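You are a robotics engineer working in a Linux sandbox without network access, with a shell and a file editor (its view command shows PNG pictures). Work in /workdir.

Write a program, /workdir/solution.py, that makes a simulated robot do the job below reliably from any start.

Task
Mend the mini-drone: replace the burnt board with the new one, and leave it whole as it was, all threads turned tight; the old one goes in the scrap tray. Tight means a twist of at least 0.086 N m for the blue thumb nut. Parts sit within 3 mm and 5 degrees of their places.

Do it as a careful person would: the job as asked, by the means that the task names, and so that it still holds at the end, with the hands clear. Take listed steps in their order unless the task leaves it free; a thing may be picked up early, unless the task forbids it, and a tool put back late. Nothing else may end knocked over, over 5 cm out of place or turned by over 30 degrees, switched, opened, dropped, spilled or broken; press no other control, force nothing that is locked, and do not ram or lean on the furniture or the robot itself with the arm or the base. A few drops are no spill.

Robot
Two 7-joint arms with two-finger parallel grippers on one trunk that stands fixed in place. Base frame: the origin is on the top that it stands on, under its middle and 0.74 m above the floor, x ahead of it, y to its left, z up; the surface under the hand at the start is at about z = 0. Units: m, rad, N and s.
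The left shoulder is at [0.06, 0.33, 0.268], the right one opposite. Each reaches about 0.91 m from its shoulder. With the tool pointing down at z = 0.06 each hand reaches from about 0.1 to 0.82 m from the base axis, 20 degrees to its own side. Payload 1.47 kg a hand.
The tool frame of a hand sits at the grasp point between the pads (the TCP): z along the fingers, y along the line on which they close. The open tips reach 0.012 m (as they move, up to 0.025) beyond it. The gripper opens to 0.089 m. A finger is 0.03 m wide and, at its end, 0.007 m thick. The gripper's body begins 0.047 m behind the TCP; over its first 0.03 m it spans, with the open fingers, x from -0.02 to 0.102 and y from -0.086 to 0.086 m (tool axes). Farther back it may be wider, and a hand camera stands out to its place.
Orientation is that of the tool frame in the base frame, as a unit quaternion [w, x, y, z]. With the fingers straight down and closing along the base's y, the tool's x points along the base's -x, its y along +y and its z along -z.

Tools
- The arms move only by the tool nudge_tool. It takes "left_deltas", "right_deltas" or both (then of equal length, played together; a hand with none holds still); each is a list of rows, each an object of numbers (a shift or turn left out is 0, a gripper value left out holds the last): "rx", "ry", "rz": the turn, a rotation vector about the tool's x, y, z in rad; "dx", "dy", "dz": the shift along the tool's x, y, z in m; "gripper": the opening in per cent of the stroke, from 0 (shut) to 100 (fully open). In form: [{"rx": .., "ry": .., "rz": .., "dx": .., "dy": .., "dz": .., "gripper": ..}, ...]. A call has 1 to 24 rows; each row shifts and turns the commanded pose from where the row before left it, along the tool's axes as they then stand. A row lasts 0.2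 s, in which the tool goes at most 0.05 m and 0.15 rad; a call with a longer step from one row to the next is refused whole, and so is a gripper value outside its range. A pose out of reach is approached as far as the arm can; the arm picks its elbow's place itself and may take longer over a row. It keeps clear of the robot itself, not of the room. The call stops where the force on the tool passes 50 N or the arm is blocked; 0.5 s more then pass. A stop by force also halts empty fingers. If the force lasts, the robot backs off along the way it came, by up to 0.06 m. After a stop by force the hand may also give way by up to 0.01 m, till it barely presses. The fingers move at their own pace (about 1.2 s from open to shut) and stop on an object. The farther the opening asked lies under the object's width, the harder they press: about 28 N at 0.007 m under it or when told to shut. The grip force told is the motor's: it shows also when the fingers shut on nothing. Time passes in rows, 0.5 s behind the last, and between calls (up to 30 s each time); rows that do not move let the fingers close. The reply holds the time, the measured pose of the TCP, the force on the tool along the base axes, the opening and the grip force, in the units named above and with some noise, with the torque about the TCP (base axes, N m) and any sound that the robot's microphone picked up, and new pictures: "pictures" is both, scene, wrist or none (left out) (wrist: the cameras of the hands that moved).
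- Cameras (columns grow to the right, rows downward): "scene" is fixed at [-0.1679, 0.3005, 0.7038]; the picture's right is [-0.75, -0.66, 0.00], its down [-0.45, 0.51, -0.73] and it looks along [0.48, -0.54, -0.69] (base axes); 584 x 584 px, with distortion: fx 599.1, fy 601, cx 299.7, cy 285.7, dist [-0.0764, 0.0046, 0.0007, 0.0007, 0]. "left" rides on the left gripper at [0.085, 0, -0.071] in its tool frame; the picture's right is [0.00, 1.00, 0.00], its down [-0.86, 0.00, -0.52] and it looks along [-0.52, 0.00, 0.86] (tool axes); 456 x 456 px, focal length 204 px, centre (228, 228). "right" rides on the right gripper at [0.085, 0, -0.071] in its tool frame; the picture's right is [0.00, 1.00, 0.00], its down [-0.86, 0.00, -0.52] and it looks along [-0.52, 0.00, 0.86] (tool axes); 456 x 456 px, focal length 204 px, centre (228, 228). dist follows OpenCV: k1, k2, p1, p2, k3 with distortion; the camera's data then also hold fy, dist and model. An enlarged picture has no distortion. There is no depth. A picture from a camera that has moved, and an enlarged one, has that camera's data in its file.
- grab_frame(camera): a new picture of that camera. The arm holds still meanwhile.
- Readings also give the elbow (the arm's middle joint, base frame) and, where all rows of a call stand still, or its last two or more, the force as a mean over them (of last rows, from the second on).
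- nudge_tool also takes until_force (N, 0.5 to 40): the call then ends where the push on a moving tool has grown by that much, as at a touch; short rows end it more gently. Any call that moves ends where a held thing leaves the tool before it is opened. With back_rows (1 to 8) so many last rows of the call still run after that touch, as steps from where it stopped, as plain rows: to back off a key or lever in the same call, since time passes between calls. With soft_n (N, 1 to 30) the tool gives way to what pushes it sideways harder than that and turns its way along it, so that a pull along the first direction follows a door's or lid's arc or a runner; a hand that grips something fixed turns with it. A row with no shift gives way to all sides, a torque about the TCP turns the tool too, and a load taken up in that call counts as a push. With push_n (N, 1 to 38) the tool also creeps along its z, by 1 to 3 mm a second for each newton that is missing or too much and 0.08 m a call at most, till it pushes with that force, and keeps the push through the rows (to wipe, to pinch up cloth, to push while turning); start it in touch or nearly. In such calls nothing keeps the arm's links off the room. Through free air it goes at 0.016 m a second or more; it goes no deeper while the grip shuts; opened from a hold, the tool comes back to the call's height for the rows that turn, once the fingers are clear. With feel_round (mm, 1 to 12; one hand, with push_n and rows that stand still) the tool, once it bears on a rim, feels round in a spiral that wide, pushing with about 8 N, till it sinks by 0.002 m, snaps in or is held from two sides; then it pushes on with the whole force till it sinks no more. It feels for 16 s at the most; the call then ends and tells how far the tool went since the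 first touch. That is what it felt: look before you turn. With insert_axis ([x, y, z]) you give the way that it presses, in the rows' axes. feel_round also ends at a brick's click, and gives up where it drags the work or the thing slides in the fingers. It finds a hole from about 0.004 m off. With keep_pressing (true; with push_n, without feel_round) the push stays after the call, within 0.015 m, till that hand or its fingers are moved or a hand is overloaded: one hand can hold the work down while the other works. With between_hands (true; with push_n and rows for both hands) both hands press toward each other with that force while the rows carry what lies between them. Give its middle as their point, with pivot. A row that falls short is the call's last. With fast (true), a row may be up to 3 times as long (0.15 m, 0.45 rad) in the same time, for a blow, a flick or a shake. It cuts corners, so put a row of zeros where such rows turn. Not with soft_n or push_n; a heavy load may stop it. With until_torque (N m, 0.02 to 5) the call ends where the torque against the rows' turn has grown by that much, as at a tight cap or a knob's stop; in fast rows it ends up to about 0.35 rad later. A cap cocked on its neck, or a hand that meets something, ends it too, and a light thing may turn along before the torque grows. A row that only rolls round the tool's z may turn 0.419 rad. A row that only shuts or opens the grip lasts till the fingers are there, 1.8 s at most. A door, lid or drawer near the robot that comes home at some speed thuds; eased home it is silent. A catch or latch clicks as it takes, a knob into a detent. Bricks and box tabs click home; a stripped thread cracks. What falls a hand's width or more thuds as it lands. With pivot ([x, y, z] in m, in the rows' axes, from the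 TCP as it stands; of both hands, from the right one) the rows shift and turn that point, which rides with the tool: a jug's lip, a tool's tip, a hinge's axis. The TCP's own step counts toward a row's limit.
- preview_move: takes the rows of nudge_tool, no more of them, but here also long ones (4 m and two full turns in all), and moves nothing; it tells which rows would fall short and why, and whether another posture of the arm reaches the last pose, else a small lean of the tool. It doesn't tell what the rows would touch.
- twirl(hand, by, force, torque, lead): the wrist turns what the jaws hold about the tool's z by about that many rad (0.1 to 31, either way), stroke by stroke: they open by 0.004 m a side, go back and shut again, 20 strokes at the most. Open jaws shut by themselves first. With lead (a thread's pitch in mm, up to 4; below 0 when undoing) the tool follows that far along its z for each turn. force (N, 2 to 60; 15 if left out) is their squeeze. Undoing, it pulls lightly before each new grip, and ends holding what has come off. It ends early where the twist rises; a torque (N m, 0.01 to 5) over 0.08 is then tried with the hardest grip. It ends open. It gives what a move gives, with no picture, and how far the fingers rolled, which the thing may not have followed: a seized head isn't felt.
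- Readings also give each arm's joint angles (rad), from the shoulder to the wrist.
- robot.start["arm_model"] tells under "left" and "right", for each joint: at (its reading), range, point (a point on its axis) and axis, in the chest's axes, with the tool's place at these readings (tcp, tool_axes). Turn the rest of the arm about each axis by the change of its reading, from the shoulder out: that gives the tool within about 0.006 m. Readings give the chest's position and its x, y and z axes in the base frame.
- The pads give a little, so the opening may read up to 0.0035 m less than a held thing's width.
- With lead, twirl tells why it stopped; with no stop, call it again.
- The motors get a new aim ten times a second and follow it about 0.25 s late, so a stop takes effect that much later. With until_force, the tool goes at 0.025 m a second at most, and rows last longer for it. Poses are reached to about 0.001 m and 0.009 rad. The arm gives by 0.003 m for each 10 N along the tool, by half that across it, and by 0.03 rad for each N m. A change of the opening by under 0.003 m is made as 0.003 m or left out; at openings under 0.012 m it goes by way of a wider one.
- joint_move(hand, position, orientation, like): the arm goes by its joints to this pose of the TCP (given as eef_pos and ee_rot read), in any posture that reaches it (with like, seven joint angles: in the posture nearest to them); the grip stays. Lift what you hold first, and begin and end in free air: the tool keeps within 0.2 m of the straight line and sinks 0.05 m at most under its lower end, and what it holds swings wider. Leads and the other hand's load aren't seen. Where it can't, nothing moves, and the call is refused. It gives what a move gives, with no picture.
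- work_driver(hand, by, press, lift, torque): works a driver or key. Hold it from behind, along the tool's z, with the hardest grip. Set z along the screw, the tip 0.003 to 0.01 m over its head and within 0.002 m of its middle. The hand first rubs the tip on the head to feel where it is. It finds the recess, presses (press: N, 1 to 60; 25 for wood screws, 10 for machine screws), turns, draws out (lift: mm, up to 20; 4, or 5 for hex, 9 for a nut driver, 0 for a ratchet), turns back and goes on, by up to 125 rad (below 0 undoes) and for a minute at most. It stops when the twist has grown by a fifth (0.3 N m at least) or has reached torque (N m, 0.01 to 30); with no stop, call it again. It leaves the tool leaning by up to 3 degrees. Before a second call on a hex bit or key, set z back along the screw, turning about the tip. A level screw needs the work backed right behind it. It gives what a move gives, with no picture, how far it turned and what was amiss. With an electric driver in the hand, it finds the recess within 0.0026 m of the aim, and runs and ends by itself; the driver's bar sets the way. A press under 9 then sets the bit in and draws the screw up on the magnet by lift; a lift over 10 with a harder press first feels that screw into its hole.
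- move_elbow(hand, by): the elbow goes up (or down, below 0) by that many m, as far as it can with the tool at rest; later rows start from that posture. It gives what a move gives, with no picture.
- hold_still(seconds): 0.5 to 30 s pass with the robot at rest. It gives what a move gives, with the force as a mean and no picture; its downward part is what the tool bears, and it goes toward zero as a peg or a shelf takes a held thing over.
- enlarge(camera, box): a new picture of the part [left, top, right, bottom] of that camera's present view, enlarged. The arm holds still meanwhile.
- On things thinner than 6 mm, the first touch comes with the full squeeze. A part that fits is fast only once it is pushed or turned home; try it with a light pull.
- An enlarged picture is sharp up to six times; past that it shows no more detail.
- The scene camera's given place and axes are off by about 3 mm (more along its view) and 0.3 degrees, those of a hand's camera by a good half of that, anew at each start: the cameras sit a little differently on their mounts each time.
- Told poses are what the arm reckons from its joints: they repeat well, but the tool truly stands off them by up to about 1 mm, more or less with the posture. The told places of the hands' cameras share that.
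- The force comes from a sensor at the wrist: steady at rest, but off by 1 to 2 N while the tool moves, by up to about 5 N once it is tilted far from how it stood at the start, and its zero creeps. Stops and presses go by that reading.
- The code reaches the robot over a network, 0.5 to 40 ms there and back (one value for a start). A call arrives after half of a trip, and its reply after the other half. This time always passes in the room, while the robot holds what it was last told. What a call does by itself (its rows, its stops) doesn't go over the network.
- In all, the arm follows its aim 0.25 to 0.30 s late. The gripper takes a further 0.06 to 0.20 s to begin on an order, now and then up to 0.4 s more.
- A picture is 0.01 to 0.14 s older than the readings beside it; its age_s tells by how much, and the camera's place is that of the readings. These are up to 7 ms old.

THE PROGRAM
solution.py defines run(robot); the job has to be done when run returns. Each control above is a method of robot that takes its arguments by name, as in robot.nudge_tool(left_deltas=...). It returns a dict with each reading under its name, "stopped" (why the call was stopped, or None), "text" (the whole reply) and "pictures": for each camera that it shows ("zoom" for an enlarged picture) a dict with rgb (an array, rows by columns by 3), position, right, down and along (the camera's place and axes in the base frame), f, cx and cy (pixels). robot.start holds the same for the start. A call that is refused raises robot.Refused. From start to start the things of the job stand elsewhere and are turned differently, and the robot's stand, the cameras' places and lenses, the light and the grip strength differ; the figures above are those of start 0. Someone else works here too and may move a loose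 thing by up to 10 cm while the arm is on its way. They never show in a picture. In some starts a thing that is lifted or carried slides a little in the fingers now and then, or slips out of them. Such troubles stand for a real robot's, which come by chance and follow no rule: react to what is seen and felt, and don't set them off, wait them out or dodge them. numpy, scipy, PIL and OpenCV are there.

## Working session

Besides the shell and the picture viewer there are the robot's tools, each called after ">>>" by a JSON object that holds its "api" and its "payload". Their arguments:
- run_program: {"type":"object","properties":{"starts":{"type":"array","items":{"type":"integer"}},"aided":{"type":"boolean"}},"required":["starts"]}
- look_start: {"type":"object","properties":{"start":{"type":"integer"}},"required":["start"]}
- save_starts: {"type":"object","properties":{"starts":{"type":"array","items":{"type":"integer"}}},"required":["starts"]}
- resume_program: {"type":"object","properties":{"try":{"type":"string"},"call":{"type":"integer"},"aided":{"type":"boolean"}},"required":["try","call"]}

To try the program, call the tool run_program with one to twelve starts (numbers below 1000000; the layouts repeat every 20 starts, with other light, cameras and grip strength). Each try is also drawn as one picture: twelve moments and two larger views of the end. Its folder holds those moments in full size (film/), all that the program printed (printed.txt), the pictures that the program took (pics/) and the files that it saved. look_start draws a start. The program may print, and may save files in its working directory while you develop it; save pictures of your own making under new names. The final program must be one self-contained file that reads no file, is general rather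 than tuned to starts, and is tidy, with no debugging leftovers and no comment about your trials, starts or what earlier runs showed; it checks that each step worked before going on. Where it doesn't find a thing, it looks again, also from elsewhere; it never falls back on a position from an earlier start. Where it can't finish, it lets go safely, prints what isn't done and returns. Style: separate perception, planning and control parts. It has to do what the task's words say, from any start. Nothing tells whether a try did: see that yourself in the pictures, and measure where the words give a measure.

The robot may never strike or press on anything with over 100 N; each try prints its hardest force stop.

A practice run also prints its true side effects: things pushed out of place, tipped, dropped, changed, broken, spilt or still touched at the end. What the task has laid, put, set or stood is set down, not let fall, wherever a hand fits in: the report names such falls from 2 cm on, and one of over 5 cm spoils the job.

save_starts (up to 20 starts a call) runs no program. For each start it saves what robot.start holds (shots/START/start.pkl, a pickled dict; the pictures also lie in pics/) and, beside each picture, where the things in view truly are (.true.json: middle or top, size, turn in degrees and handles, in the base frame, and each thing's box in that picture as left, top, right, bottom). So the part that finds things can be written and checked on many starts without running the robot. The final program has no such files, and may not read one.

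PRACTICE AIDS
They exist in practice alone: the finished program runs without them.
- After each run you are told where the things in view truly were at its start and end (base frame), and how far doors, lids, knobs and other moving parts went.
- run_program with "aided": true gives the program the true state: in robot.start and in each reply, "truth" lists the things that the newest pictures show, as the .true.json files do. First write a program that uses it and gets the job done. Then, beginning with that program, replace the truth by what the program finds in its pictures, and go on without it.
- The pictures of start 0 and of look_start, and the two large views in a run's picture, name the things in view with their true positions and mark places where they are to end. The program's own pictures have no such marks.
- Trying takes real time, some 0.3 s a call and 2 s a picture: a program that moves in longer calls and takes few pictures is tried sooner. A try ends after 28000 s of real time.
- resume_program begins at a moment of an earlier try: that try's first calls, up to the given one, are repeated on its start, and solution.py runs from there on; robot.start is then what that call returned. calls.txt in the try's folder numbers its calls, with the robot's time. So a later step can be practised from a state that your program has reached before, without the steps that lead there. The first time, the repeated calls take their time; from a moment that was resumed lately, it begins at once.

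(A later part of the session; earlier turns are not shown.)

>>> {"api": "run_program", "payload": {"starts": [226,227,228,229,230,231,232,233,234,235,236,237]}}

```text
start 226: the program ran to its end; ended at 844 s after 537 calls; force stops 0; side effects: none; picture: runs/055_start226/film.png
truly, at the start (base frame, m): ducted frame middle [0.236, -0.102, 0.03], turned -89.0 degrees; new board middle [0.374, -0.105, 0.005], turned 124.0 degrees; drone canopy middle [0.237, -0.102, 0.043], turned -89.0 degrees; blue thumb nut middle [0.206, -0.103, 0.059], turned -89.0 degrees; blue thumb nut middle [0.268, -0.102, 0.059], turned -89.0 degrees; burnt board middle [0.237, -0.102, 0.038], turned -89.0 degrees; scrap tray top [0.23, -0.3, 0.004], turned -93.0 degrees; scrap tray middle [0.23, -0.3, 0.011], turned -93.0 degrees; mini-drone leaflet middle [0.548, -0.091, 0.133], turned -86.0 degrees; spares pad middle [0.23, 0.06, 0.004], turned -86.0 degrees; lithium cell middle [0.381, 0.193, 0.041], turned -90.0 degrees; lithium cell middle [0.329, 0.193, 0.041], turned -90.0 degrees; lithium cell middle [0.381, 0.245, 0.041], turned -90.0 degrees; lithium cell middle [0.329, 0.245, 0.041], turned -90.0 degrees; red socket cap middle [0.243, 0.21, 0.014], turned -90.0 degrees; cell stand middle [0.355, 0.245, 0.009], turned -90.0 degrees
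truly, at the end (base frame, m): ducted frame middle [0.24, -0.101, 0.03], turned -85.0 degrees; new board middle [0.24, -0.101, 0.038], turned -85.0 degrees; drone canopy middle [0.24, -0.101, 0.043], turned -85.0 degrees; blue thumb nut middle [0.21, -0.103, 0.059], turned -25.0 degrees; blue thumb nut middle [0.271, -0.098, 0.059], turned -63.0 degrees; burnt board middle [0.229, -0.3, 0.009], turned -93.0 degrees; scrap tray top [0.23, -0.3, 0.004], turned -93.0 degrees; spares pad middle [0.23, 0.06, 0.004], turned -86.0 degrees; scrap tray middle [0.23, -0.3, 0.011], turned -93.0 degrees; mini-drone leaflet middle [0.548, -0.091, 0.133], turned -86.0 degrees; lithium cell middle [0.329, 0.193, 0.041], turned -90.0 degrees; lithium cell middle [0.381, 0.193, 0.041], turned -90.0 degrees; red socket cap middle [0.243, 0.21, 0.014], turned -90.0 degrees; brass thumb nut middle [0.187, 0.21, 0.012], turned 90.0 degrees; lithium cell middle [0.329, 0.245, 0.041], turned -90.0 degrees; lithium cell middle [0.381, 0.245, 0.041], turned -90.0 degrees
done: look over the table
done: take off the first nut
done: take off the second nut
done: take off the canopy
done: scrap the burnt board
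done: put on the new board
put on the canopy: the canopy isn't where it was
done: put on the canopy
done: put on the first nut
done: put on the second nut
done: tighten the first nut
done: tighten the second nut
done: inspect the drone

start 227: the program ran to its end; ended at 881 s after 538 calls; force stops 0; side effects: none; picture: runs/055_start227/film.png
truly, at the start (base frame, m): ducted frame middle [0.267, -0.113, 0.03], turned -101.0 degrees; new board middle [0.399, 0.062, 0.005], turned 116.0 degrees; drone canopy middle [0.268, -0.113, 0.043], turned -101.0 degrees; blue thumb nut middle [0.237, -0.107, 0.059], turned -101.0 degrees; blue thumb nut middle [0.298, -0.119, 0.059], turned -101.0 degrees; burnt board middle [0.268, -0.113, 0.038], turned -101.0 degrees; scrap tray top [0.28, -0.3, 0.004], turned -93.0 degrees; mini-drone leaflet middle [0.568, -0.152, 0.133], turned -82.0 degrees; scrap tray middle [0.28, -0.3, 0.011], turned -93.0 degrees; lithium cell middle [0.431, 0.193, 0.041], turned -90.0 degrees; lithium cell middle [0.379, 0.193, 0.041], turned -90.0 degrees; spares pad middle [0.28, 0.06, 0.004], turned -86.0 degrees; lithium cell middle [0.431, 0.245, 0.041], turned -90.0 degrees; lithium cell middle [0.379, 0.245, 0.041], turned -90.0 degrees; cell stand middle [0.405, 0.245, 0.009], turned -90.0 degrees; red socket cap middle [0.293, 0.21, 0.014], turned -90.0 degrees
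truly, at the end (base frame, m): ducted frame middle [0.267, -0.113, 0.03], turned -97.0 degrees; new board middle [0.268, -0.113, 0.038], turned -97.0 degrees; drone canopy middle [0.268, -0.113, 0.043], turned -97.0 degrees; blue thumb nut middle [0.237, -0.109, 0.059], turned -172.0 degrees; blue thumb nut middle [0.299, -0.117, 0.059], turned -75.0 degrees; burnt board middle [0.279, -0.301, 0.009], turned 177.0 degrees; scrap tray top [0.28, -0.3, 0.004], turned -93.0 degrees; spares pad middle [0.28, 0.06, 0.004], turned -86.0 degrees; scrap tray middle [0.28, -0.3, 0.011], turned -93.0 degrees; mini-drone leaflet middle [0.568, -0.152, 0.133], turned -82.0 degrees; lithium cell middle [0.379, 0.193, 0.041], turned -90.0 degrees; lithium cell middle [0.431, 0.193, 0.041], turned -90.0 degrees; red socket cap middle [0.293, 0.21, 0.014], turned -90.0 degrees; brass thumb nut middle [0.237, 0.21, 0.012], turned 90.0 degrees; lithium cell middle [0.379, 0.245, 0.041], turned -90.0 degrees; small parts board middle [0.265, 0.245, 0.01], turned -90.0 degrees
done: look over the table
done: take off the first nut
done: take off the second nut
done: take off the canopy
done: scrap the burnt board
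done: put on the new board
done: put on the canopy
put on the first nut: the fingers missed the first nut
done: put on the first nut
done: put on the second nut
done: tighten the first nut
done: tighten the second nut
done: inspect the drone

start 228: the program ran to its end; ended at 841 s after 533 calls; force stops 0; side effects: none; picture: runs/055_start228/film.png
truly, at the start (base frame, m): ducted frame middle [0.288, -0.127, 0.03], turned -93.0 degrees; new board middle [0.148, 0.02, 0.013], turned -42.0 degrees; drone canopy middle [0.289, -0.127, 0.043], turned -93.0 degrees; blue thumb nut middle [0.258, -0.126, 0.059], turned -93.0 degrees; blue thumb nut middle [0.32, -0.129, 0.059], turned -93.0 degrees; burnt board middle [0.289, -0.127, 0.038], turned -93.0 degrees; scrap tray top [0.23, -0.3, 0.004], turned -93.0 degrees; mini-drone leaflet middle [0.564, -0.056, 0.133], turned -91.0 degrees; lithium cell middle [0.381, 0.193, 0.041], turned -90.0 degrees; scrap tray middle [0.23, -0.3, 0.011], turned -93.0 degrees; lithium cell middle [0.329, 0.193, 0.041], turned -90.0 degrees; lithium cell middle [0.381, 0.245, 0.041], turned -90.0 degrees; lithium cell middle [0.329, 0.245, 0.041], turned -90.0 degrees; cell stand middle [0.355, 0.245, 0.009], turned -90.0 degrees; lithium cell middle [0.381, 0.297, 0.041], turned -90.0 degrees; lithium cell middle [0.329, 0.297, 0.041], turned -90.0 degrees
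truly, at the end (base frame, m): ducted frame middle [0.29, -0.13, 0.03], turned -87.0 degrees; new board middle [0.291, -0.13, 0.038], turned -87.0 degrees; drone canopy middle [0.291, -0.13, 0.043], turned -87.0 degrees; blue thumb nut middle [0.26, -0.131, 0.059], turned -13.0 degrees; blue thumb nut middle [0.322, -0.128, 0.059], turned -45.0 degrees; burnt board middle [0.23, -0.3, 0.009], turned -93.0 degrees; scrap tray top [0.23, -0.3, 0.004], turned -93.0 degrees; mini-drone leaflet middle [0.564, -0.056, 0.133], turned -91.0 degrees; scrap tray middle [0.23, -0.3, 0.011], turned -93.0 degrees; spares pad middle [0.167, 0.045, 0.004], turned -93.0 degrees; lithium cell middle [0.329, 0.193, 0.041], turned -90.0 degrees; lithium cell middle [0.381, 0.193, 0.041], turned -90.0 degrees; red socket cap middle [0.243, 0.21, 0.014], turned -90.0 degrees; lithium cell middle [0.329, 0.245, 0.041], turned -90.0 degrees; brass thumb nut middle [0.187, 0.21, 0.012], turned 90.0 degrees; lithium cell middle [0.381, 0.245, 0.041], turned -90.0 degrees
done: look over the table
done: take off the first nut
done: take off the second nut
take off the canopy: the canopy slipped out of the fingers
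done: take off the canopy
done: scrap the burnt board
done: put on the new board
done: put on the canopy
done: put on the first nut
done: put on the second nut
done: tighten the first nut
done: tighten the second nut
done: inspect the drone

start 229: the program ran to its end; ended at 894 s after 560 calls; force stops 0; side effects: none; picture: runs/055_start229/film.png
truly, at the start (base frame, m): ducted frame middle [0.207, -0.162, 0.03], turned -80.0 degrees; new board middle [0.249, -0.001, 0.011], turned -155.0 degrees; drone canopy middle [0.208, -0.162, 0.043], turned -80.0 degrees; blue thumb nut middle [0.177, -0.167, 0.059], turned -80.0 degrees; blue thumb nut middle [0.238, -0.157, 0.059], turned -80.0 degrees; burnt board middle [0.208, -0.162, 0.038], turned -80.0 degrees; scrap tray top [0.28, -0.35, 0.004], turned -93.0 degrees; mini-drone leaflet middle [0.531, -0.173, 0.133], turned -99.0 degrees; lithium cell middle [0.431, 0.143, 0.041], turned -90.0 degrees; lithium cell middle [0.379, 0.143, 0.041], turned -90.0 degrees; scrap tray middle [0.28, -0.35, 0.011], turned -93.0 degrees; lithium cell middle [0.431, 0.195, 0.041], turned -90.0 degrees; spares pad middle [0.29, 0.023, 0.004], turned -68.0 degrees; lithium cell middle [0.379, 0.195, 0.041], turned -90.0 degrees; cell stand middle [0.405, 0.195, 0.009], turned -90.0 degrees; lithium cell middle [0.431, 0.247, 0.041], turned -90.0 degrees
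truly, at the end (base frame, m): ducted frame middle [0.205, -0.167, 0.03], turned -79.0 degrees; new board middle [0.206, -0.166, 0.038], turned -79.0 degrees; drone canopy middle [0.206, -0.166, 0.043], turned -79.0 degrees; blue thumb nut middle [0.175, -0.172, 0.059], turned -56.0 degrees; blue thumb nut middle [0.236, -0.16, 0.059], turned -69.0 degrees; burnt board middle [0.281, -0.331, 0.009], turned 177.0 degrees; scrap tray top [0.28, -0.35, 0.004], turned -93.0 degrees; spares pad middle [0.29, 0.023, 0.004], turned -68.0 degrees; scrap tray middle [0.28, -0.35, 0.011], turned -93.0 degrees; mini-drone leaflet middle [0.531, -0.173, 0.133], turned -99.0 degrees; lithium cell middle [0.379, 0.143, 0.041], turned -90.0 degrees; brass thumb nut middle [0.237, 0.16, 0.012], turned 90.0 degrees; red socket cap middle [0.293, 0.16, 0.014], turned -90.0 degrees; lithium cell middle [0.431, 0.143, 0.041], turned -90.0 degrees; small parts board middle [0.265, 0.195, 0.01], turned -90.0 degrees; lithium cell middle [0.379, 0.195, 0.041], turned -90.0 degrees
done: look over the table
done: take off the first nut
done: take off the second nut
done: take off the canopy
done: scrap the burnt board
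put on the new board: the fingers missed the new board
done: put on the new board
done: put on the canopy
done: put on the first nut
done: put on the second nut
done: tighten the first nut
done: tighten the second nut
done: inspect the drone

start 230: the program ran to its end; ended at 839 s after 521 calls; force stops 0; side effects: none; picture: runs/055_start230/film.png
truly, at the start (base frame, m): ducted frame middle [0.244, -0.125, 0.03], turned -84.0 degrees; new board middle [0.104, 0.06, 0.005], turned 97.0 degrees; drone canopy middle [0.245, -0.125, 0.043], turned -84.0 degrees; blue thumb nut middle [0.214, -0.128, 0.059], turned -84.0 degrees; blue thumb nut middle [0.276, -0.121, 0.059], turned -84.0 degrees; burnt board middle [0.245, -0.125, 0.038], turned -84.0 degrees; scrap tray top [0.23, -0.3, 0.004], turned -93.0 degrees; mini-drone leaflet middle [0.541, -0.186, 0.133], turned -87.0 degrees; scrap tray middle [0.23, -0.3, 0.011], turned -93.0 degrees; spares pad middle [0.23, 0.06, 0.004], turned -86.0 degrees; lithium cell middle [0.381, 0.193, 0.041], turned -90.0 degrees; lithium cell middle [0.329, 0.193, 0.041], turned -90.0 degrees; lithium cell middle [0.381, 0.245, 0.041], turned -90.0 degrees; lithium cell middle [0.329, 0.245, 0.041], turned -90.0 degrees; red socket cap middle [0.243, 0.21, 0.014], turned -90.0 degrees; cell stand middle [0.355, 0.245, 0.009], turned -90.0 degrees
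truly, at the end (base frame, m): ducted frame middle [0.245, -0.126, 0.03], turned -75.0 degrees; new board middle [0.247, -0.126, 0.038], turned -75.0 degrees; drone canopy middle [0.247, -0.126, 0.043], turned -75.0 degrees; blue thumb nut middle [0.216, -0.134, 0.059], turned -52.0 degrees; blue thumb nut middle [0.276, -0.118, 0.059], turned -18.0 degrees; burnt board middle [0.23, -0.3, 0.009], turned -93.0 degrees; scrap tray top [0.23, -0.3, 0.004], turned -93.0 degrees; spares pad middle [0.23, 0.06, 0.004], turned -86.0 degrees; scrap tray middle [0.23, -0.3, 0.011], turned -93.0 degrees; mini-drone leaflet middle [0.541, -0.186, 0.133], turned -87.0 degrees; lithium cell middle [0.329, 0.193, 0.041], turned -90.0 degrees; lithium cell middle [0.381, 0.193, 0.041], turned -90.0 degrees; red socket cap middle [0.243, 0.21, 0.014], turned -90.0 degrees; brass thumb nut middle [0.187, 0.21, 0.012], turned 90.0 degrees; lithium cell middle [0.329, 0.245, 0.041], turned -90.0 degrees; lithium cell middle [0.381, 0.245, 0.041], turned -90.0 degrees
done: look over the table
done: take off the first nut
done: take off the second nut
done: take off the canopy
done: scrap the burnt board
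done: put on the new board
done: put on the canopy
done: put on the first nut
done: put on the second nut
done: tighten the first nut
done: tighten the second nut
done: inspect the drone

start 231: the program ran to its end; ended at 839 s after 513 calls; force stops 0; side effects: none; picture: runs/055_start231/film.png
truly, at the start (base frame, m): ducted frame middle [0.267, -0.115, 0.03], turned -98.0 degrees; new board middle [0.139, 0.111, 0.011], turned 121.0 degrees; drone canopy middle [0.268, -0.115, 0.043], turned -98.0 degrees; blue thumb nut middle [0.237, -0.111, 0.059], turned -98.0 degrees; blue thumb nut middle [0.299, -0.12, 0.059], turned -98.0 degrees; burnt board middle [0.268, -0.115, 0.038], turned -98.0 degrees; scrap tray top [0.23, -0.3, 0.004], turned -93.0 degrees; mini-drone leaflet middle [0.55, -0.087, 0.133], turned -93.0 degrees; lithium cell middle [0.381, 0.193, 0.041], turned -90.0 degrees; lithium cell middle [0.329, 0.193, 0.041], turned -90.0 degrees; lithium cell middle [0.381, 0.245, 0.041], turned -90.0 degrees; lithium cell middle [0.329, 0.245, 0.041], turned -90.0 degrees; scrap tray middle [0.23, -0.3, 0.011], turned -93.0 degrees; lithium cell middle [0.381, 0.297, 0.041], turned -90.0 degrees; cell stand middle [0.355, 0.245, 0.009], turned -90.0 degrees; lithium cell middle [0.329, 0.297, 0.041], turned -90.0 degrees
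truly, at the end (base frame, m): ducted frame middle [0.266, -0.114, 0.03], turned -97.0 degrees; new board middle [0.267, -0.114, 0.038], turned -97.0 degrees; drone canopy middle [0.267, -0.114, 0.043], turned -97.0 degrees; blue thumb nut middle [0.236, -0.11, 0.059], turned -91.0 degrees; blue thumb nut middle [0.297, -0.117, 0.059], turned -58.0 degrees; burnt board middle [0.228, -0.299, 0.009], turned -93.0 degrees; scrap tray top [0.23, -0.3, 0.004], turned -93.0 degrees; mini-drone leaflet middle [0.55, -0.087, 0.133], turned -93.0 degrees; scrap tray middle [0.23, -0.3, 0.011], turned -93.0 degrees; spares pad middle [0.192, 0.098, 0.004], turned -72.0 degrees; lithium cell middle [0.329, 0.193, 0.041], turned -90.0 degrees; lithium cell middle [0.381, 0.193, 0.041], turned -90.0 degrees; red socket cap middle [0.243, 0.21, 0.014], turned -90.0 degrees; brass thumb nut middle [0.187, 0.21, 0.012], turned 90.0 degrees; lithium cell middle [0.329, 0.245, 0.041], turned -90.0 degrees; lithium cell middle [0.381, 0.245, 0.041], turned -90.0 degrees
done: look over the table
done: take off the first nut
done: take off the second nut
done: take off the canopy
done: scrap the burnt board
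done: put on the new board
done: put on the canopy
done: put on the first nut
done: put on the second nut
done: tighten the first nut
done: tighten the second nut
done: inspect the drone

start 232: the program ran to its end; ended at 886 s after 542 calls; force stops 0; side effects: none; picture: runs/055_start232/film.png
truly, at the start (base frame, m): ducted frame middle [0.229, -0.12, 0.03], turned -98.0 degrees; new board middle [0.223, 0.056, 0.013], turned -39.0 degrees; drone canopy middle [0.23, -0.12, 0.043], turned -98.0 degrees; blue thumb nut middle [0.199, -0.116, 0.059], turned -98.0 degrees; blue thumb nut middle [0.261, -0.125, 0.059], turned -98.0 degrees; burnt board middle [0.23, -0.12, 0.038], turned -98.0 degrees; scrap tray top [0.23, -0.3, 0.004], turned -93.0 degrees; mini-drone leaflet middle [0.501, -0.173, 0.133], turned -104.0 degrees; lithium cell middle [0.381, 0.193, 0.041], turned -90.0 degrees; scrap tray middle [0.23, -0.3, 0.011], turned -93.0 degrees; lithium cell middle [0.329, 0.193, 0.041], turned -90.0 degrees; lithium cell middle [0.381, 0.245, 0.041], turned -90.0 degrees; lithium cell middle [0.329, 0.245, 0.041], turned -90.0 degrees; cell stand middle [0.355, 0.245, 0.009], turned -90.0 degrees; spares pad middle [0.185, 0.088, 0.004], turned -93.0 degrees; lithium cell middle [0.381, 0.297, 0.041], turned -90.0 degrees
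truly, at the end (base frame, m): ducted frame middle [0.229, -0.122, 0.03], turned -97.0 degrees; new board middle [0.231, -0.121, 0.038], turned -97.0 degrees; drone canopy middle [0.23, -0.122, 0.043], turned -97.0 degrees; blue thumb nut middle [0.2, -0.118, 0.059], turned -28.0 degrees; blue thumb nut middle [0.261, -0.125, 0.059], turned 51.0 degrees; burnt board middle [0.23, -0.301, 0.009], turned -93.0 degrees; scrap tray top [0.23, -0.3, 0.004], turned -93.0 degrees; scrap tray middle [0.23, -0.3, 0.011], turned -93.0 degrees; mini-drone leaflet middle [0.501, -0.173, 0.133], turned -104.0 degrees; spares pad middle [0.185, 0.088, 0.004], turned -93.0 degrees; lithium cell middle [0.329, 0.193, 0.041], turned -90.0 degrees; lithium cell middle [0.381, 0.193, 0.041], turned -90.0 degrees; red socket cap middle [0.243, 0.21, 0.014], turned -90.0 degrees; brass thumb nut middle [0.187, 0.21, 0.012], turned 90.0 degrees; lithium cell middle [0.329, 0.245, 0.041], turned -90.0 degrees; lithium cell middle [0.381, 0.245, 0.041], turned -90.0 degrees
done: look over the table
done: take off the first nut
done: take off the second nut
done: take off the canopy
done: scrap the burnt board
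done: put on the new board
done: put on the canopy
done: put on the first nut
put on the second nut: the fingers missed the second nut
done: put on the second nut
done: tighten the first nut
done: tighten the second nut
done: inspect the drone

start 233: the program ran to its end; ended at 836 s after 513 calls; force stops 0; side effects: none; picture: runs/055_start233/film.png
truly, at the start (base frame, m): ducted frame middle [0.19, -0.119, 0.03], turned -78.0 degrees; new board middle [0.272, 0.136, 0.013], turned 5.0 degrees; drone canopy middle [0.191, -0.119, 0.043], turned -78.0 degrees; blue thumb nut middle [0.16, -0.126, 0.059], turned -78.0 degrees; blue thumb nut middle [0.221, -0.113, 0.059], turned -78.0 degrees; burnt board middle [0.191, -0.119, 0.038], turned -78.0 degrees; scrap tray top [0.23, -0.3, 0.004], turned -93.0 degrees; mini-drone leaflet middle [0.459, -0.155, 0.133], turned -88.0 degrees; scrap tray middle [0.23, -0.3, 0.011], turned -93.0 degrees; spares pad middle [0.264, 0.091, 0.004], turned -71.0 degrees; lithium cell middle [0.381, 0.193, 0.041], turned -90.0 degrees; lithium cell middle [0.329, 0.193, 0.041], turned -90.0 degrees; lithium cell middle [0.381, 0.245, 0.041], turned -90.0 degrees; lithium cell middle [0.329, 0.245, 0.041], turned -90.0 degrees; red socket cap middle [0.243, 0.21, 0.014], turned -90.0 degrees
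truly, at the end (base frame, m): ducted frame middle [0.193, -0.12, 0.03], turned -75.0 degrees; new board middle [0.193, -0.12, 0.038], turned -75.0 degrees; drone canopy middle [0.194, -0.12, 0.043], turned -75.0 degrees; blue thumb nut middle [0.164, -0.128, 0.059], turned -38.0 degrees; blue thumb nut middle [0.223, -0.112, 0.059], turned -32.0 degrees; burnt board middle [0.228, -0.3, 0.009], turned -93.0 degrees; scrap tray top [0.23, -0.3, 0.004], turned -93.0 degrees; mini-drone leaflet middle [0.459, -0.155, 0.133], turned -88.0 degrees; scrap tray middle [0.23, -0.3, 0.011], turned -93.0 degrees; spares pad middle [0.264, 0.091, 0.004], turned -71.0 degrees; lithium cell middle [0.329, 0.193, 0.041], turned -90.0 degrees; red socket cap middle [0.243, 0.21, 0.014], turned -90.0 degrees; brass thumb nut middle [0.187, 0.21, 0.012], turned 90.0 degrees; lithium cell middle [0.381, 0.193, 0.041], turned -90.0 degrees; lithium cell middle [0.329, 0.245, 0.041], turned -90.0 degrees; small parts board middle [0.215, 0.245, 0.01], turned -90.0 degrees
done: look over the table
done: take off the first nut
done: take off the second nut
done: take off the canopy
done: scrap the burnt board
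done: put on the new board
done: put on the canopy
done: put on the first nut
done: put on the second nut
done: tighten the first nut
done: tighten the second nut
done: inspect the drone

start 234: the program ran to its end; ended at 856 s after 535 calls; force stops 0; side effects: none; picture: runs/055_start234/film.png
truly, at the start (base frame, m): ducted frame middle [0.29, -0.127, 0.03], turned -90.0 degrees; new board middle [0.352, 0.073, 0.005], turned -120.0 degrees; drone canopy middle [0.291, -0.127, 0.043], turned -90.0 degrees; blue thumb nut middle [0.26, -0.127, 0.059], turned -90.0 degrees; blue thumb nut middle [0.322, -0.127, 0.059], turned -90.0 degrees; burnt board middle [0.291, -0.127, 0.038], turned -90.0 degrees; scrap tray top [0.23, -0.3, 0.004], turned -93.0 degrees; mini-drone leaflet middle [0.538, -0.121, 0.133], turned -82.0 degrees; scrap tray middle [0.23, -0.3, 0.011], turned -93.0 degrees; lithium cell middle [0.381, 0.193, 0.041], turned -90.0 degrees; lithium cell middle [0.329, 0.193, 0.041], turned -90.0 degrees; lithium cell middle [0.381, 0.245, 0.041], turned -90.0 degrees; lithium cell middle [0.329, 0.245, 0.041], turned -90.0 degrees; cell stand middle [0.355, 0.245, 0.009], turned -90.0 degrees; lithium cell middle [0.381, 0.297, 0.041], turned -90.0 degrees; spares pad middle [0.23, 0.06, 0.004], turned -86.0 degrees
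truly, at the end (base frame, m): ducted frame middle [0.294, -0.133, 0.03], turned -87.0 degrees; new board middle [0.295, -0.133, 0.038], turned -87.0 degrees; drone canopy middle [0.295, -0.133, 0.043], turned -87.0 degrees; blue thumb nut middle [0.265, -0.134, 0.059], turned -10.0 degrees; blue thumb nut middle [0.326, -0.131, 0.059], turned -15.0 degrees; burnt board middle [0.229, -0.3, 0.009], turned -93.0 degrees; scrap tray top [0.23, -0.3, 0.004], turned -93.0 degrees; mini-drone leaflet middle [0.538, -0.121, 0.133], turned -82.0 degrees; scrap tray middle [0.23, -0.3, 0.011], turned -93.0 degrees; spares pad middle [0.23, 0.06, 0.004], turned -86.0 degrees; lithium cell middle [0.329, 0.193, 0.041], turned -90.0 degrees; lithium cell middle [0.381, 0.193, 0.041], turned -90.0 degrees; red socket cap middle [0.243, 0.21, 0.014], turned -90.0 degrees; lithium cell middle [0.329, 0.245, 0.041], turned -90.0 degrees; lithium cell middle [0.381, 0.245, 0.041], turned -90.0 degrees; brass thumb nut middle [0.187, 0.21, 0.012], turned 90.0 degrees
done: look over the table
done: take off the first nut
done: take off the second nut
done: take off the canopy
done: scrap the burnt board
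done: put on the new board
done: put on the canopy
done: put on the first nut
done: put on the second nut
done: tighten the first nut
done: tighten the second nut
done: inspect the drone

start 235: the program ran to its end; ended at 869 s after 541 calls; force stops 0; side effects: none; picture: runs/055_start235/film.png
truly, at the start (base frame, m): ducted frame middle [0.211, -0.156, 0.03], turned -88.0 degrees; new board middle [0.398, -0.119, 0.005], turned 22.0 degrees; drone canopy middle [0.212, -0.156, 0.043], turned -88.0 degrees; blue thumb nut middle [0.181, -0.158, 0.059], turned -88.0 degrees; blue thumb nut middle [0.243, -0.155, 0.059], turned -88.0 degrees; burnt board middle [0.212, -0.156, 0.038], turned -88.0 degrees; scrap tray top [0.28, -0.35, 0.004], turned -93.0 degrees; scrap tray middle [0.28, -0.35, 0.011], turned -93.0 degrees; lithium cell middle [0.379, 0.143, 0.041], turned -90.0 degrees; spares pad middle [0.28, 0.01, 0.004], turned -86.0 degrees; lithium cell middle [0.431, 0.143, 0.041], turned -90.0 degrees; mini-drone leaflet middle [0.611, -0.158, 0.133], turned -90.0 degrees; lithium cell middle [0.379, 0.195, 0.041], turned -90.0 degrees; lithium cell middle [0.431, 0.195, 0.041], turned -90.0 degrees; red socket cap middle [0.293, 0.16, 0.014], turned -90.0 degrees; cell stand middle [0.405, 0.195, 0.009], turned -90.0 degrees
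truly, at the end (base frame, m): ducted frame middle [0.207, -0.152, 0.03], turned -83.0 degrees; new board middle [0.208, -0.152, 0.038], turned -83.0 degrees; drone canopy middle [0.207, -0.152, 0.043], turned -83.0 degrees; blue thumb nut middle [0.177, -0.156, 0.059], turned 25.0 degrees; blue thumb nut middle [0.238, -0.148, 0.059], turned -56.0 degrees; burnt board middle [0.281, -0.33, 0.009], turned 177.0 degrees; scrap tray top [0.28, -0.35, 0.004], turned -93.0 degrees; spares pad middle [0.28, 0.01, 0.004], turned -86.0 degrees; scrap tray middle [0.28, -0.35, 0.011], turned -93.0 degrees; lithium cell middle [0.379, 0.143, 0.041], turned -90.0 degrees; brass thumb nut middle [0.237, 0.16, 0.012], turned 90.0 degrees; red socket cap middle [0.293, 0.16, 0.014], turned -90.0 degrees; mini-drone leaflet middle [0.611, -0.158, 0.133], turned -90.0 degrees; lithium cell middle [0.431, 0.143, 0.041], turned -90.0 degrees; small parts board middle [0.265, 0.195, 0.01], turned -90.0 degrees; lithium cell middle [0.379, 0.195, 0.041], turned -90.0 degrees
done: look over the table
done: take off the first nut
done: take off the second nut
done: take off the canopy
done: scrap the burnt board
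done: put on the new board
done: put on the canopy
put on the first nut: the fingers missed the first nut
done: put on the first nut
done: put on the second nut
done: tighten the first nut
done: tighten the second nut
done: inspect the drone

start 236: the program ran to its end; ended at 828 s after 517 calls; force stops 0; side effects: none; picture: runs/055_start236/film.png
truly, at the start (base frame, m): ducted frame middle [0.241, -0.118, 0.03], turned -86.0 degrees; new board middle [0.378, -0.039, 0.005], turned -99.0 degrees; drone canopy middle [0.242, -0.118, 0.043], turned -86.0 degrees; blue thumb nut middle [0.211, -0.12, 0.059], turned -86.0 degrees; blue thumb nut middle [0.273, -0.116, 0.059], turned -86.0 degrees; burnt board middle [0.242, -0.118, 0.038], turned -86.0 degrees; scrap tray top [0.23, -0.3, 0.004], turned -93.0 degrees; scrap tray middle [0.23, -0.3, 0.011], turned -93.0 degrees; mini-drone leaflet middle [0.527, -0.13, 0.133], turned -89.0 degrees; lithium cell middle [0.381, 0.193, 0.041], turned -90.0 degrees; lithium cell middle [0.329, 0.193, 0.041], turned -90.0 degrees; lithium cell middle [0.381, 0.245, 0.041], turned -90.0 degrees; spares pad middle [0.23, 0.06, 0.004], turned -86.0 degrees; lithium cell middle [0.329, 0.245, 0.041], turned -90.0 degrees; cell stand middle [0.355, 0.245, 0.009], turned -90.0 degrees; lithium cell middle [0.381, 0.297, 0.041], turned -90.0 degrees
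truly, at the end (base frame, m): ducted frame middle [0.241, -0.116, 0.03], turned -84.0 degrees; new board middle [0.242, -0.116, 0.038], turned -84.0 degrees; drone canopy middle [0.242, -0.116, 0.043], turned -84.0 degrees; blue thumb nut middle [0.211, -0.119, 0.059], turned -17.0 degrees; blue thumb nut middle [0.273, -0.113, 0.059], turned -50.0 degrees; burnt board middle [0.23, -0.299, 0.009], turned -93.0 degrees; scrap tray top [0.23, -0.3, 0.004], turned -93.0 degrees; spares pad middle [0.23, 0.06, 0.004], turned -86.0 degrees; mini-drone leaflet middle [0.527, -0.13, 0.133], turned -89.0 degrees; scrap tray middle [0.23, -0.3, 0.011], turned -93.0 degrees; lithium cell middle [0.329, 0.193, 0.041], turned -90.0 degrees; lithium cell middle [0.381, 0.193, 0.041], turned -90.0 degrees; red socket cap middle [0.243, 0.21, 0.014], turned -90.0 degrees; brass thumb nut middle [0.187, 0.21, 0.012], turned 90.0 degrees; lithium cell middle [0.329, 0.245, 0.041], turned -90.0 degrees; lithium cell middle [0.381, 0.245, 0.041], turned -90.0 degrees
done: look over the table
done: take off the first nut
done: take off the second nut
done: take off the canopy
done: scrap the burnt board
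done: put on the new board
done: put on the canopy
done: put on the first nut
done: put on the second nut
done: tighten the first nut
done: tighten the second nut
done: inspect the drone

start 237: the program ran to its end; ended at 2660 s after 619 calls; force stops 0; side effects: none; picture: runs/055_start237/film.png
truly, at the start (base frame, m): ducted frame middle [0.189, -0.127, 0.03], turned -86.0 degrees; new board middle [0.161, 0.077, 0.005], turned -124.0 degrees; drone canopy middle [0.19, -0.127, 0.043], turned -86.0 degrees; blue thumb nut middle [0.159, -0.129, 0.059], turned -86.0 degrees; blue thumb nut middle [0.221, -0.125, 0.059], turned -86.0 degrees; burnt board middle [0.19, -0.127, 0.038], turned -86.0 degrees; scrap tray top [0.28, -0.3, 0.004], turned -93.0 degrees; mini-drone leaflet middle [0.582, -0.128, 0.133], turned -93.0 degrees; scrap tray middle [0.28, -0.3, 0.011], turned -93.0 degrees; spares pad middle [0.28, 0.06, 0.004], turned -86.0 degrees; lithium cell middle [0.379, 0.193, 0.041], turned -90.0 degrees; lithium cell middle [0.431, 0.193, 0.041], turned -90.0 degrees; lithium cell middle [0.379, 0.245, 0.041], turned -90.0 degrees; lithium cell middle [0.431, 0.245, 0.041], turned -90.0 degrees; red socket cap middle [0.293, 0.21, 0.014], turned -90.0 degrees; brass thumb nut middle [0.237, 0.21, 0.012], turned 90.0 degrees
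truly, at the end (base frame, m): ducted frame middle [0.189, -0.128, 0.03], turned -83.0 degrees; new board middle [0.161, 0.077, 0.005], turned -124.0 degrees; drone canopy middle [0.347, -0.08, 0.01], turned -143.0 degrees; blue thumb nut middle [0.337, -0.175, 0.006], turned 17.0 degrees; blue thumb nut middle [0.19, 0.024, 0.006], turned -8.0 degrees; burnt board middle [0.313, -0.183, 0.017], turned 94.0 degrees; scrap tray top [0.28, -0.3, 0.004], turned -93.0 degrees; spares pad middle [0.28, 0.06, 0.004], turned -86.0 degrees; scrap tray middle [0.28, -0.3, 0.011], turned -93.0 degrees; brass thumb nut middle [0.237, 0.21, 0.012], turned 90.0 degrees; red socket cap middle [0.293, 0.21, 0.014], turned -90.0 degrees; lithium cell middle [0.379, 0.193, 0.041], turned -90.0 degrees; small parts board middle [0.265, 0.245, 0.01], turned -90.0 degrees; lithium cell middle [0.431, 0.193, 0.041], turned -90.0 degrees; brass thumb nut middle [0.237, 0.28, 0.012], turned 90.0 degrees; lithium cell middle [0.379, 0.245, 0.041], turned -90.0 degrees
done: look over the table
done: take off the first nut
done: take off the second nut
done: take off the canopy
scrap the burnt board: the burnt board slipped out of the fingers
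scrap the burnt board: the burnt board isn't in view
scrap the burnt board: the burnt board isn't in view
scrap the burnt board: the burnt board isn't in view
scrap the burnt board: the burnt board isn't in view
scrap the burnt board: the burnt board isn't in view
scrap the burnt board: the burnt board isn't in view
scrap the burnt board: the burnt board isn't in view
not done: scrap the burnt board, put on the new board, put on the canopy, put on the first nut, put on the second nut, tighten the first nut, tighten the second nut, inspect the drone
```

View /workdir/runs/055_start237/film.png

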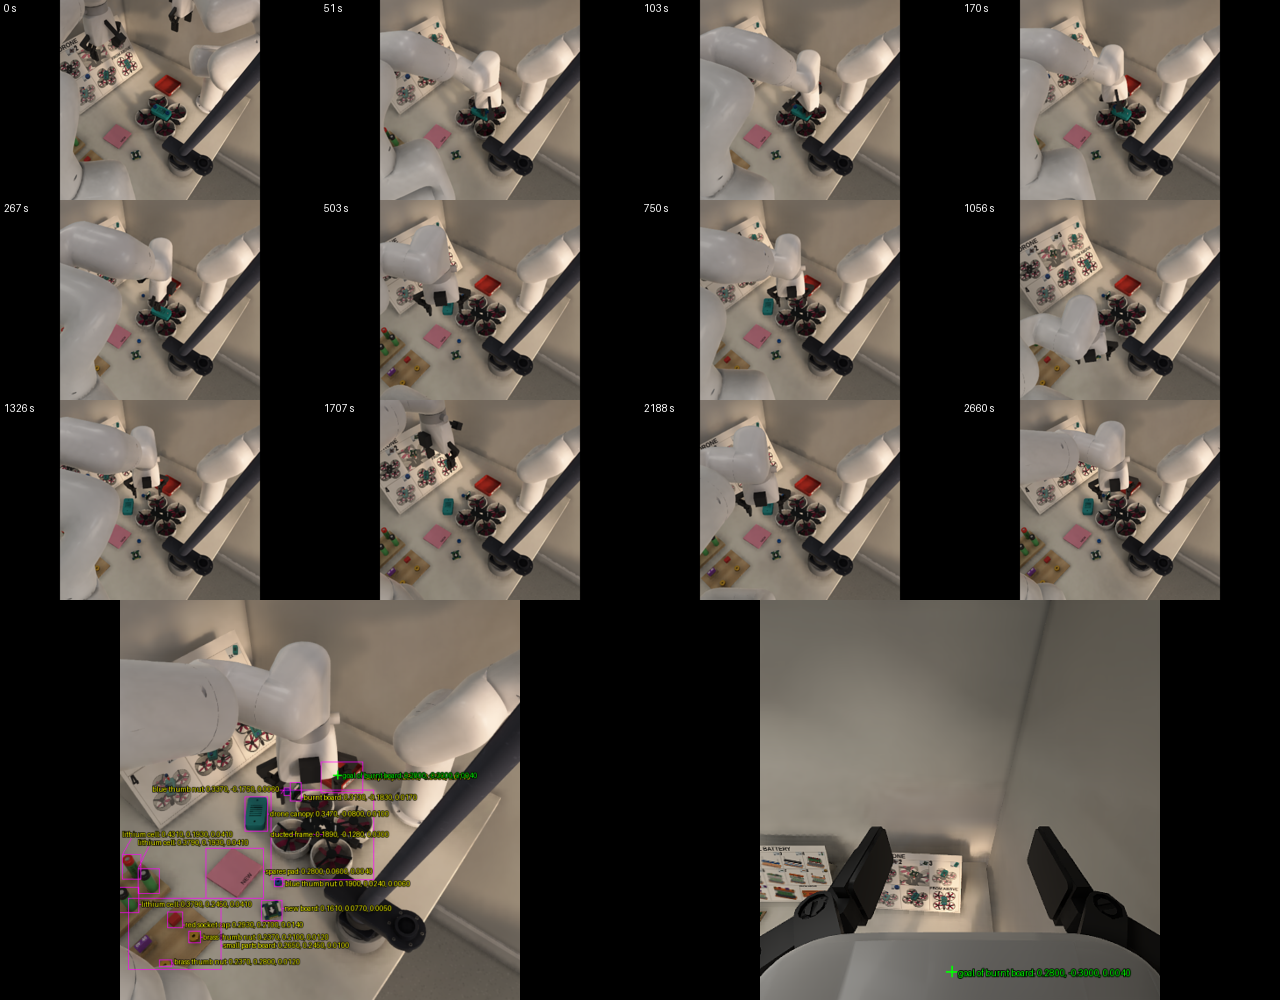

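```bash
cd /workdir && ls runs/055_start237 && ls runs/055_start237/pics | wc -l && ls dev && sed -n 150,260p runs/055_start237/calls.txt | cut -c1-170
```

```text
calls.txt
film
film.png
pics
printed.txt
solution.py
394
60_job_old.txt
audit.py
base.py
cases.pkl
ctx.sh
d1.py
d10.py
d11.py
d12.py
d13.py
d14.py
d15.py
d16.py
d17.py
d18.py
d19.py
d2.py
d20.py
d21.py
d22.py
d23.py
d3.py
d4.py
d5.py
d6.py
d7.py
d8.py
d9.py
e1.py
e2.py
e3.py
e4.py
e5.py
e6.py
e7.py
ed.py
hold.py
kin.py
lg.sh
lg2.sh
lib.py
maps.py
sheet.py
solution_042.txt
src_026
src_039
src_041
src_042
sub.py
t1.py
tl.sh
tt.py
v.py
v2.py
wrap.py
x1.py
x10.py
x11.py
x12.py
x13.py
x14.py
x15.py
x2.py
x3.py
x4.py
x5.py
x6.py
x7.py
x8.py
x9.py
150 261.4 s nudge_tool
151 261.4 s enlarge
152 261.6 s preview_move
153 262.9 s nudge_tool
154 266.4 s nudge_tool
155 267.4 s hold_still
156 267.5 s enlarge
157 269.4 s nudge_tool
158 272.5 s nudge_tool
159 274.4 s nudge_tool
160 274.4 s enlarge
161 276.2 s nudge_tool
162 277.2 s hold_still
163 278.4 s preview_move
164 282.3 s nudge_tool
165 282.3 s enlarge
166 284.3 s nudge_tool
167 285.8 s nudge_tool
168 288.6 s nudge_tool
169 289.7 s nudge_tool
170 291.0 s nudge_tool
171 291.8 s move_elbow
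172 291.8 s preview_move
173 295.1 s nudge_tool
174 295.2 s enlarge
175 297.1 s nudge_tool
176 297.1 s enlarge
177 298.4 s preview_move
178 299.6 s nudge_tool
179 302.7 s nudge_tool
180 303.7 s hold_still
181 303.7 s enlarge
182 305.4 s nudge_tool
183 307.6 s nudge_tool
184 308.9 s nudge_tool
185 308.9 s enlarge
186 310.3 s nudge_tool
187 311.3 s hold_still
188 311.3 s preview_move
189 314.8 s nudge_tool
190 315.9 s nudge_tool
191 316.9 s nudge_tool
192 318.6 s nudge_tool
193 319.4 s move_elbow
194 319.4 s preview_move
195 321.3 s nudge_tool
196 321.3 s enlarge
197 323.3 s nudge_tool
198 323.3 s enlarge
199 356.6 s nudge_tool
200 356.6 s grab_frame
201 360.3 s nudge_tool
202 360.3 s grab_frame
203 368.1 s preview_move
204 372.1 s nudge_tool
205 372.1 s enlarge
206 374.0 s nudge_tool
207 374.0 s enlarge
208 397.1 s preview_move
209 400.0 s nudge_tool
210 400.1 s enlarge
211 402.0 s nudge_tool
212 402.0 s enlarge
213 432.0 s preview_move
214 434.7 s nudge_tool
215 434.7 s enlarge
216 436.7 s nudge_tool
217 436.7 s enlarge
218 466.7 s preview_move
219 468.6 s nudge_tool
220 468.6 s enlarge
221 470.5 s nudge_tool
222 470.5 s enlarge
223 503.5 s nudge_tool
224 503.5 s grab_frame
225 506.2 s nudge_tool
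226 506.2 s grab_frame
227 511.2 s nudge_tool
228 511.2 s grab_frame
229 522.3 s preview_move
230 526.9 s nudge_tool
231 526.9 s enlarge
232 528.8 s nudge_tool
233 528.8 s enlarge
234 551.1 s preview_move
235 554.0 s nudge_tool
236 554.0 s enlarge
237 556.0 s nudge_tool
238 556.0 s enlarge
239 586.0 s preview_move
240 588.7 s nudge_tool
241 588.7 s enlarge
242 590.6 s nudge_tool
243 590.6 s enlarge
244 620.6 s preview_move
245 623.2 s nudge_tool
246 623.2 s enlarge
247 625.1 s nudge_tool
248 625.1 s enlarge
249 655.8 s nudge_tool
250 656.8 s nudge_tool
251 657.6 s move_elbow
252 659.9 s nudge_tool
253 662.0 s joint_move
254 664.5 s nudge_tool
255 664.5 s grab_frame
256 668.3 s nudge_tool
257 668.3 s grab_frame
258 671.8 s preview_move
259 675.1 s nudge_tool
260 675.1 s enlarge
```

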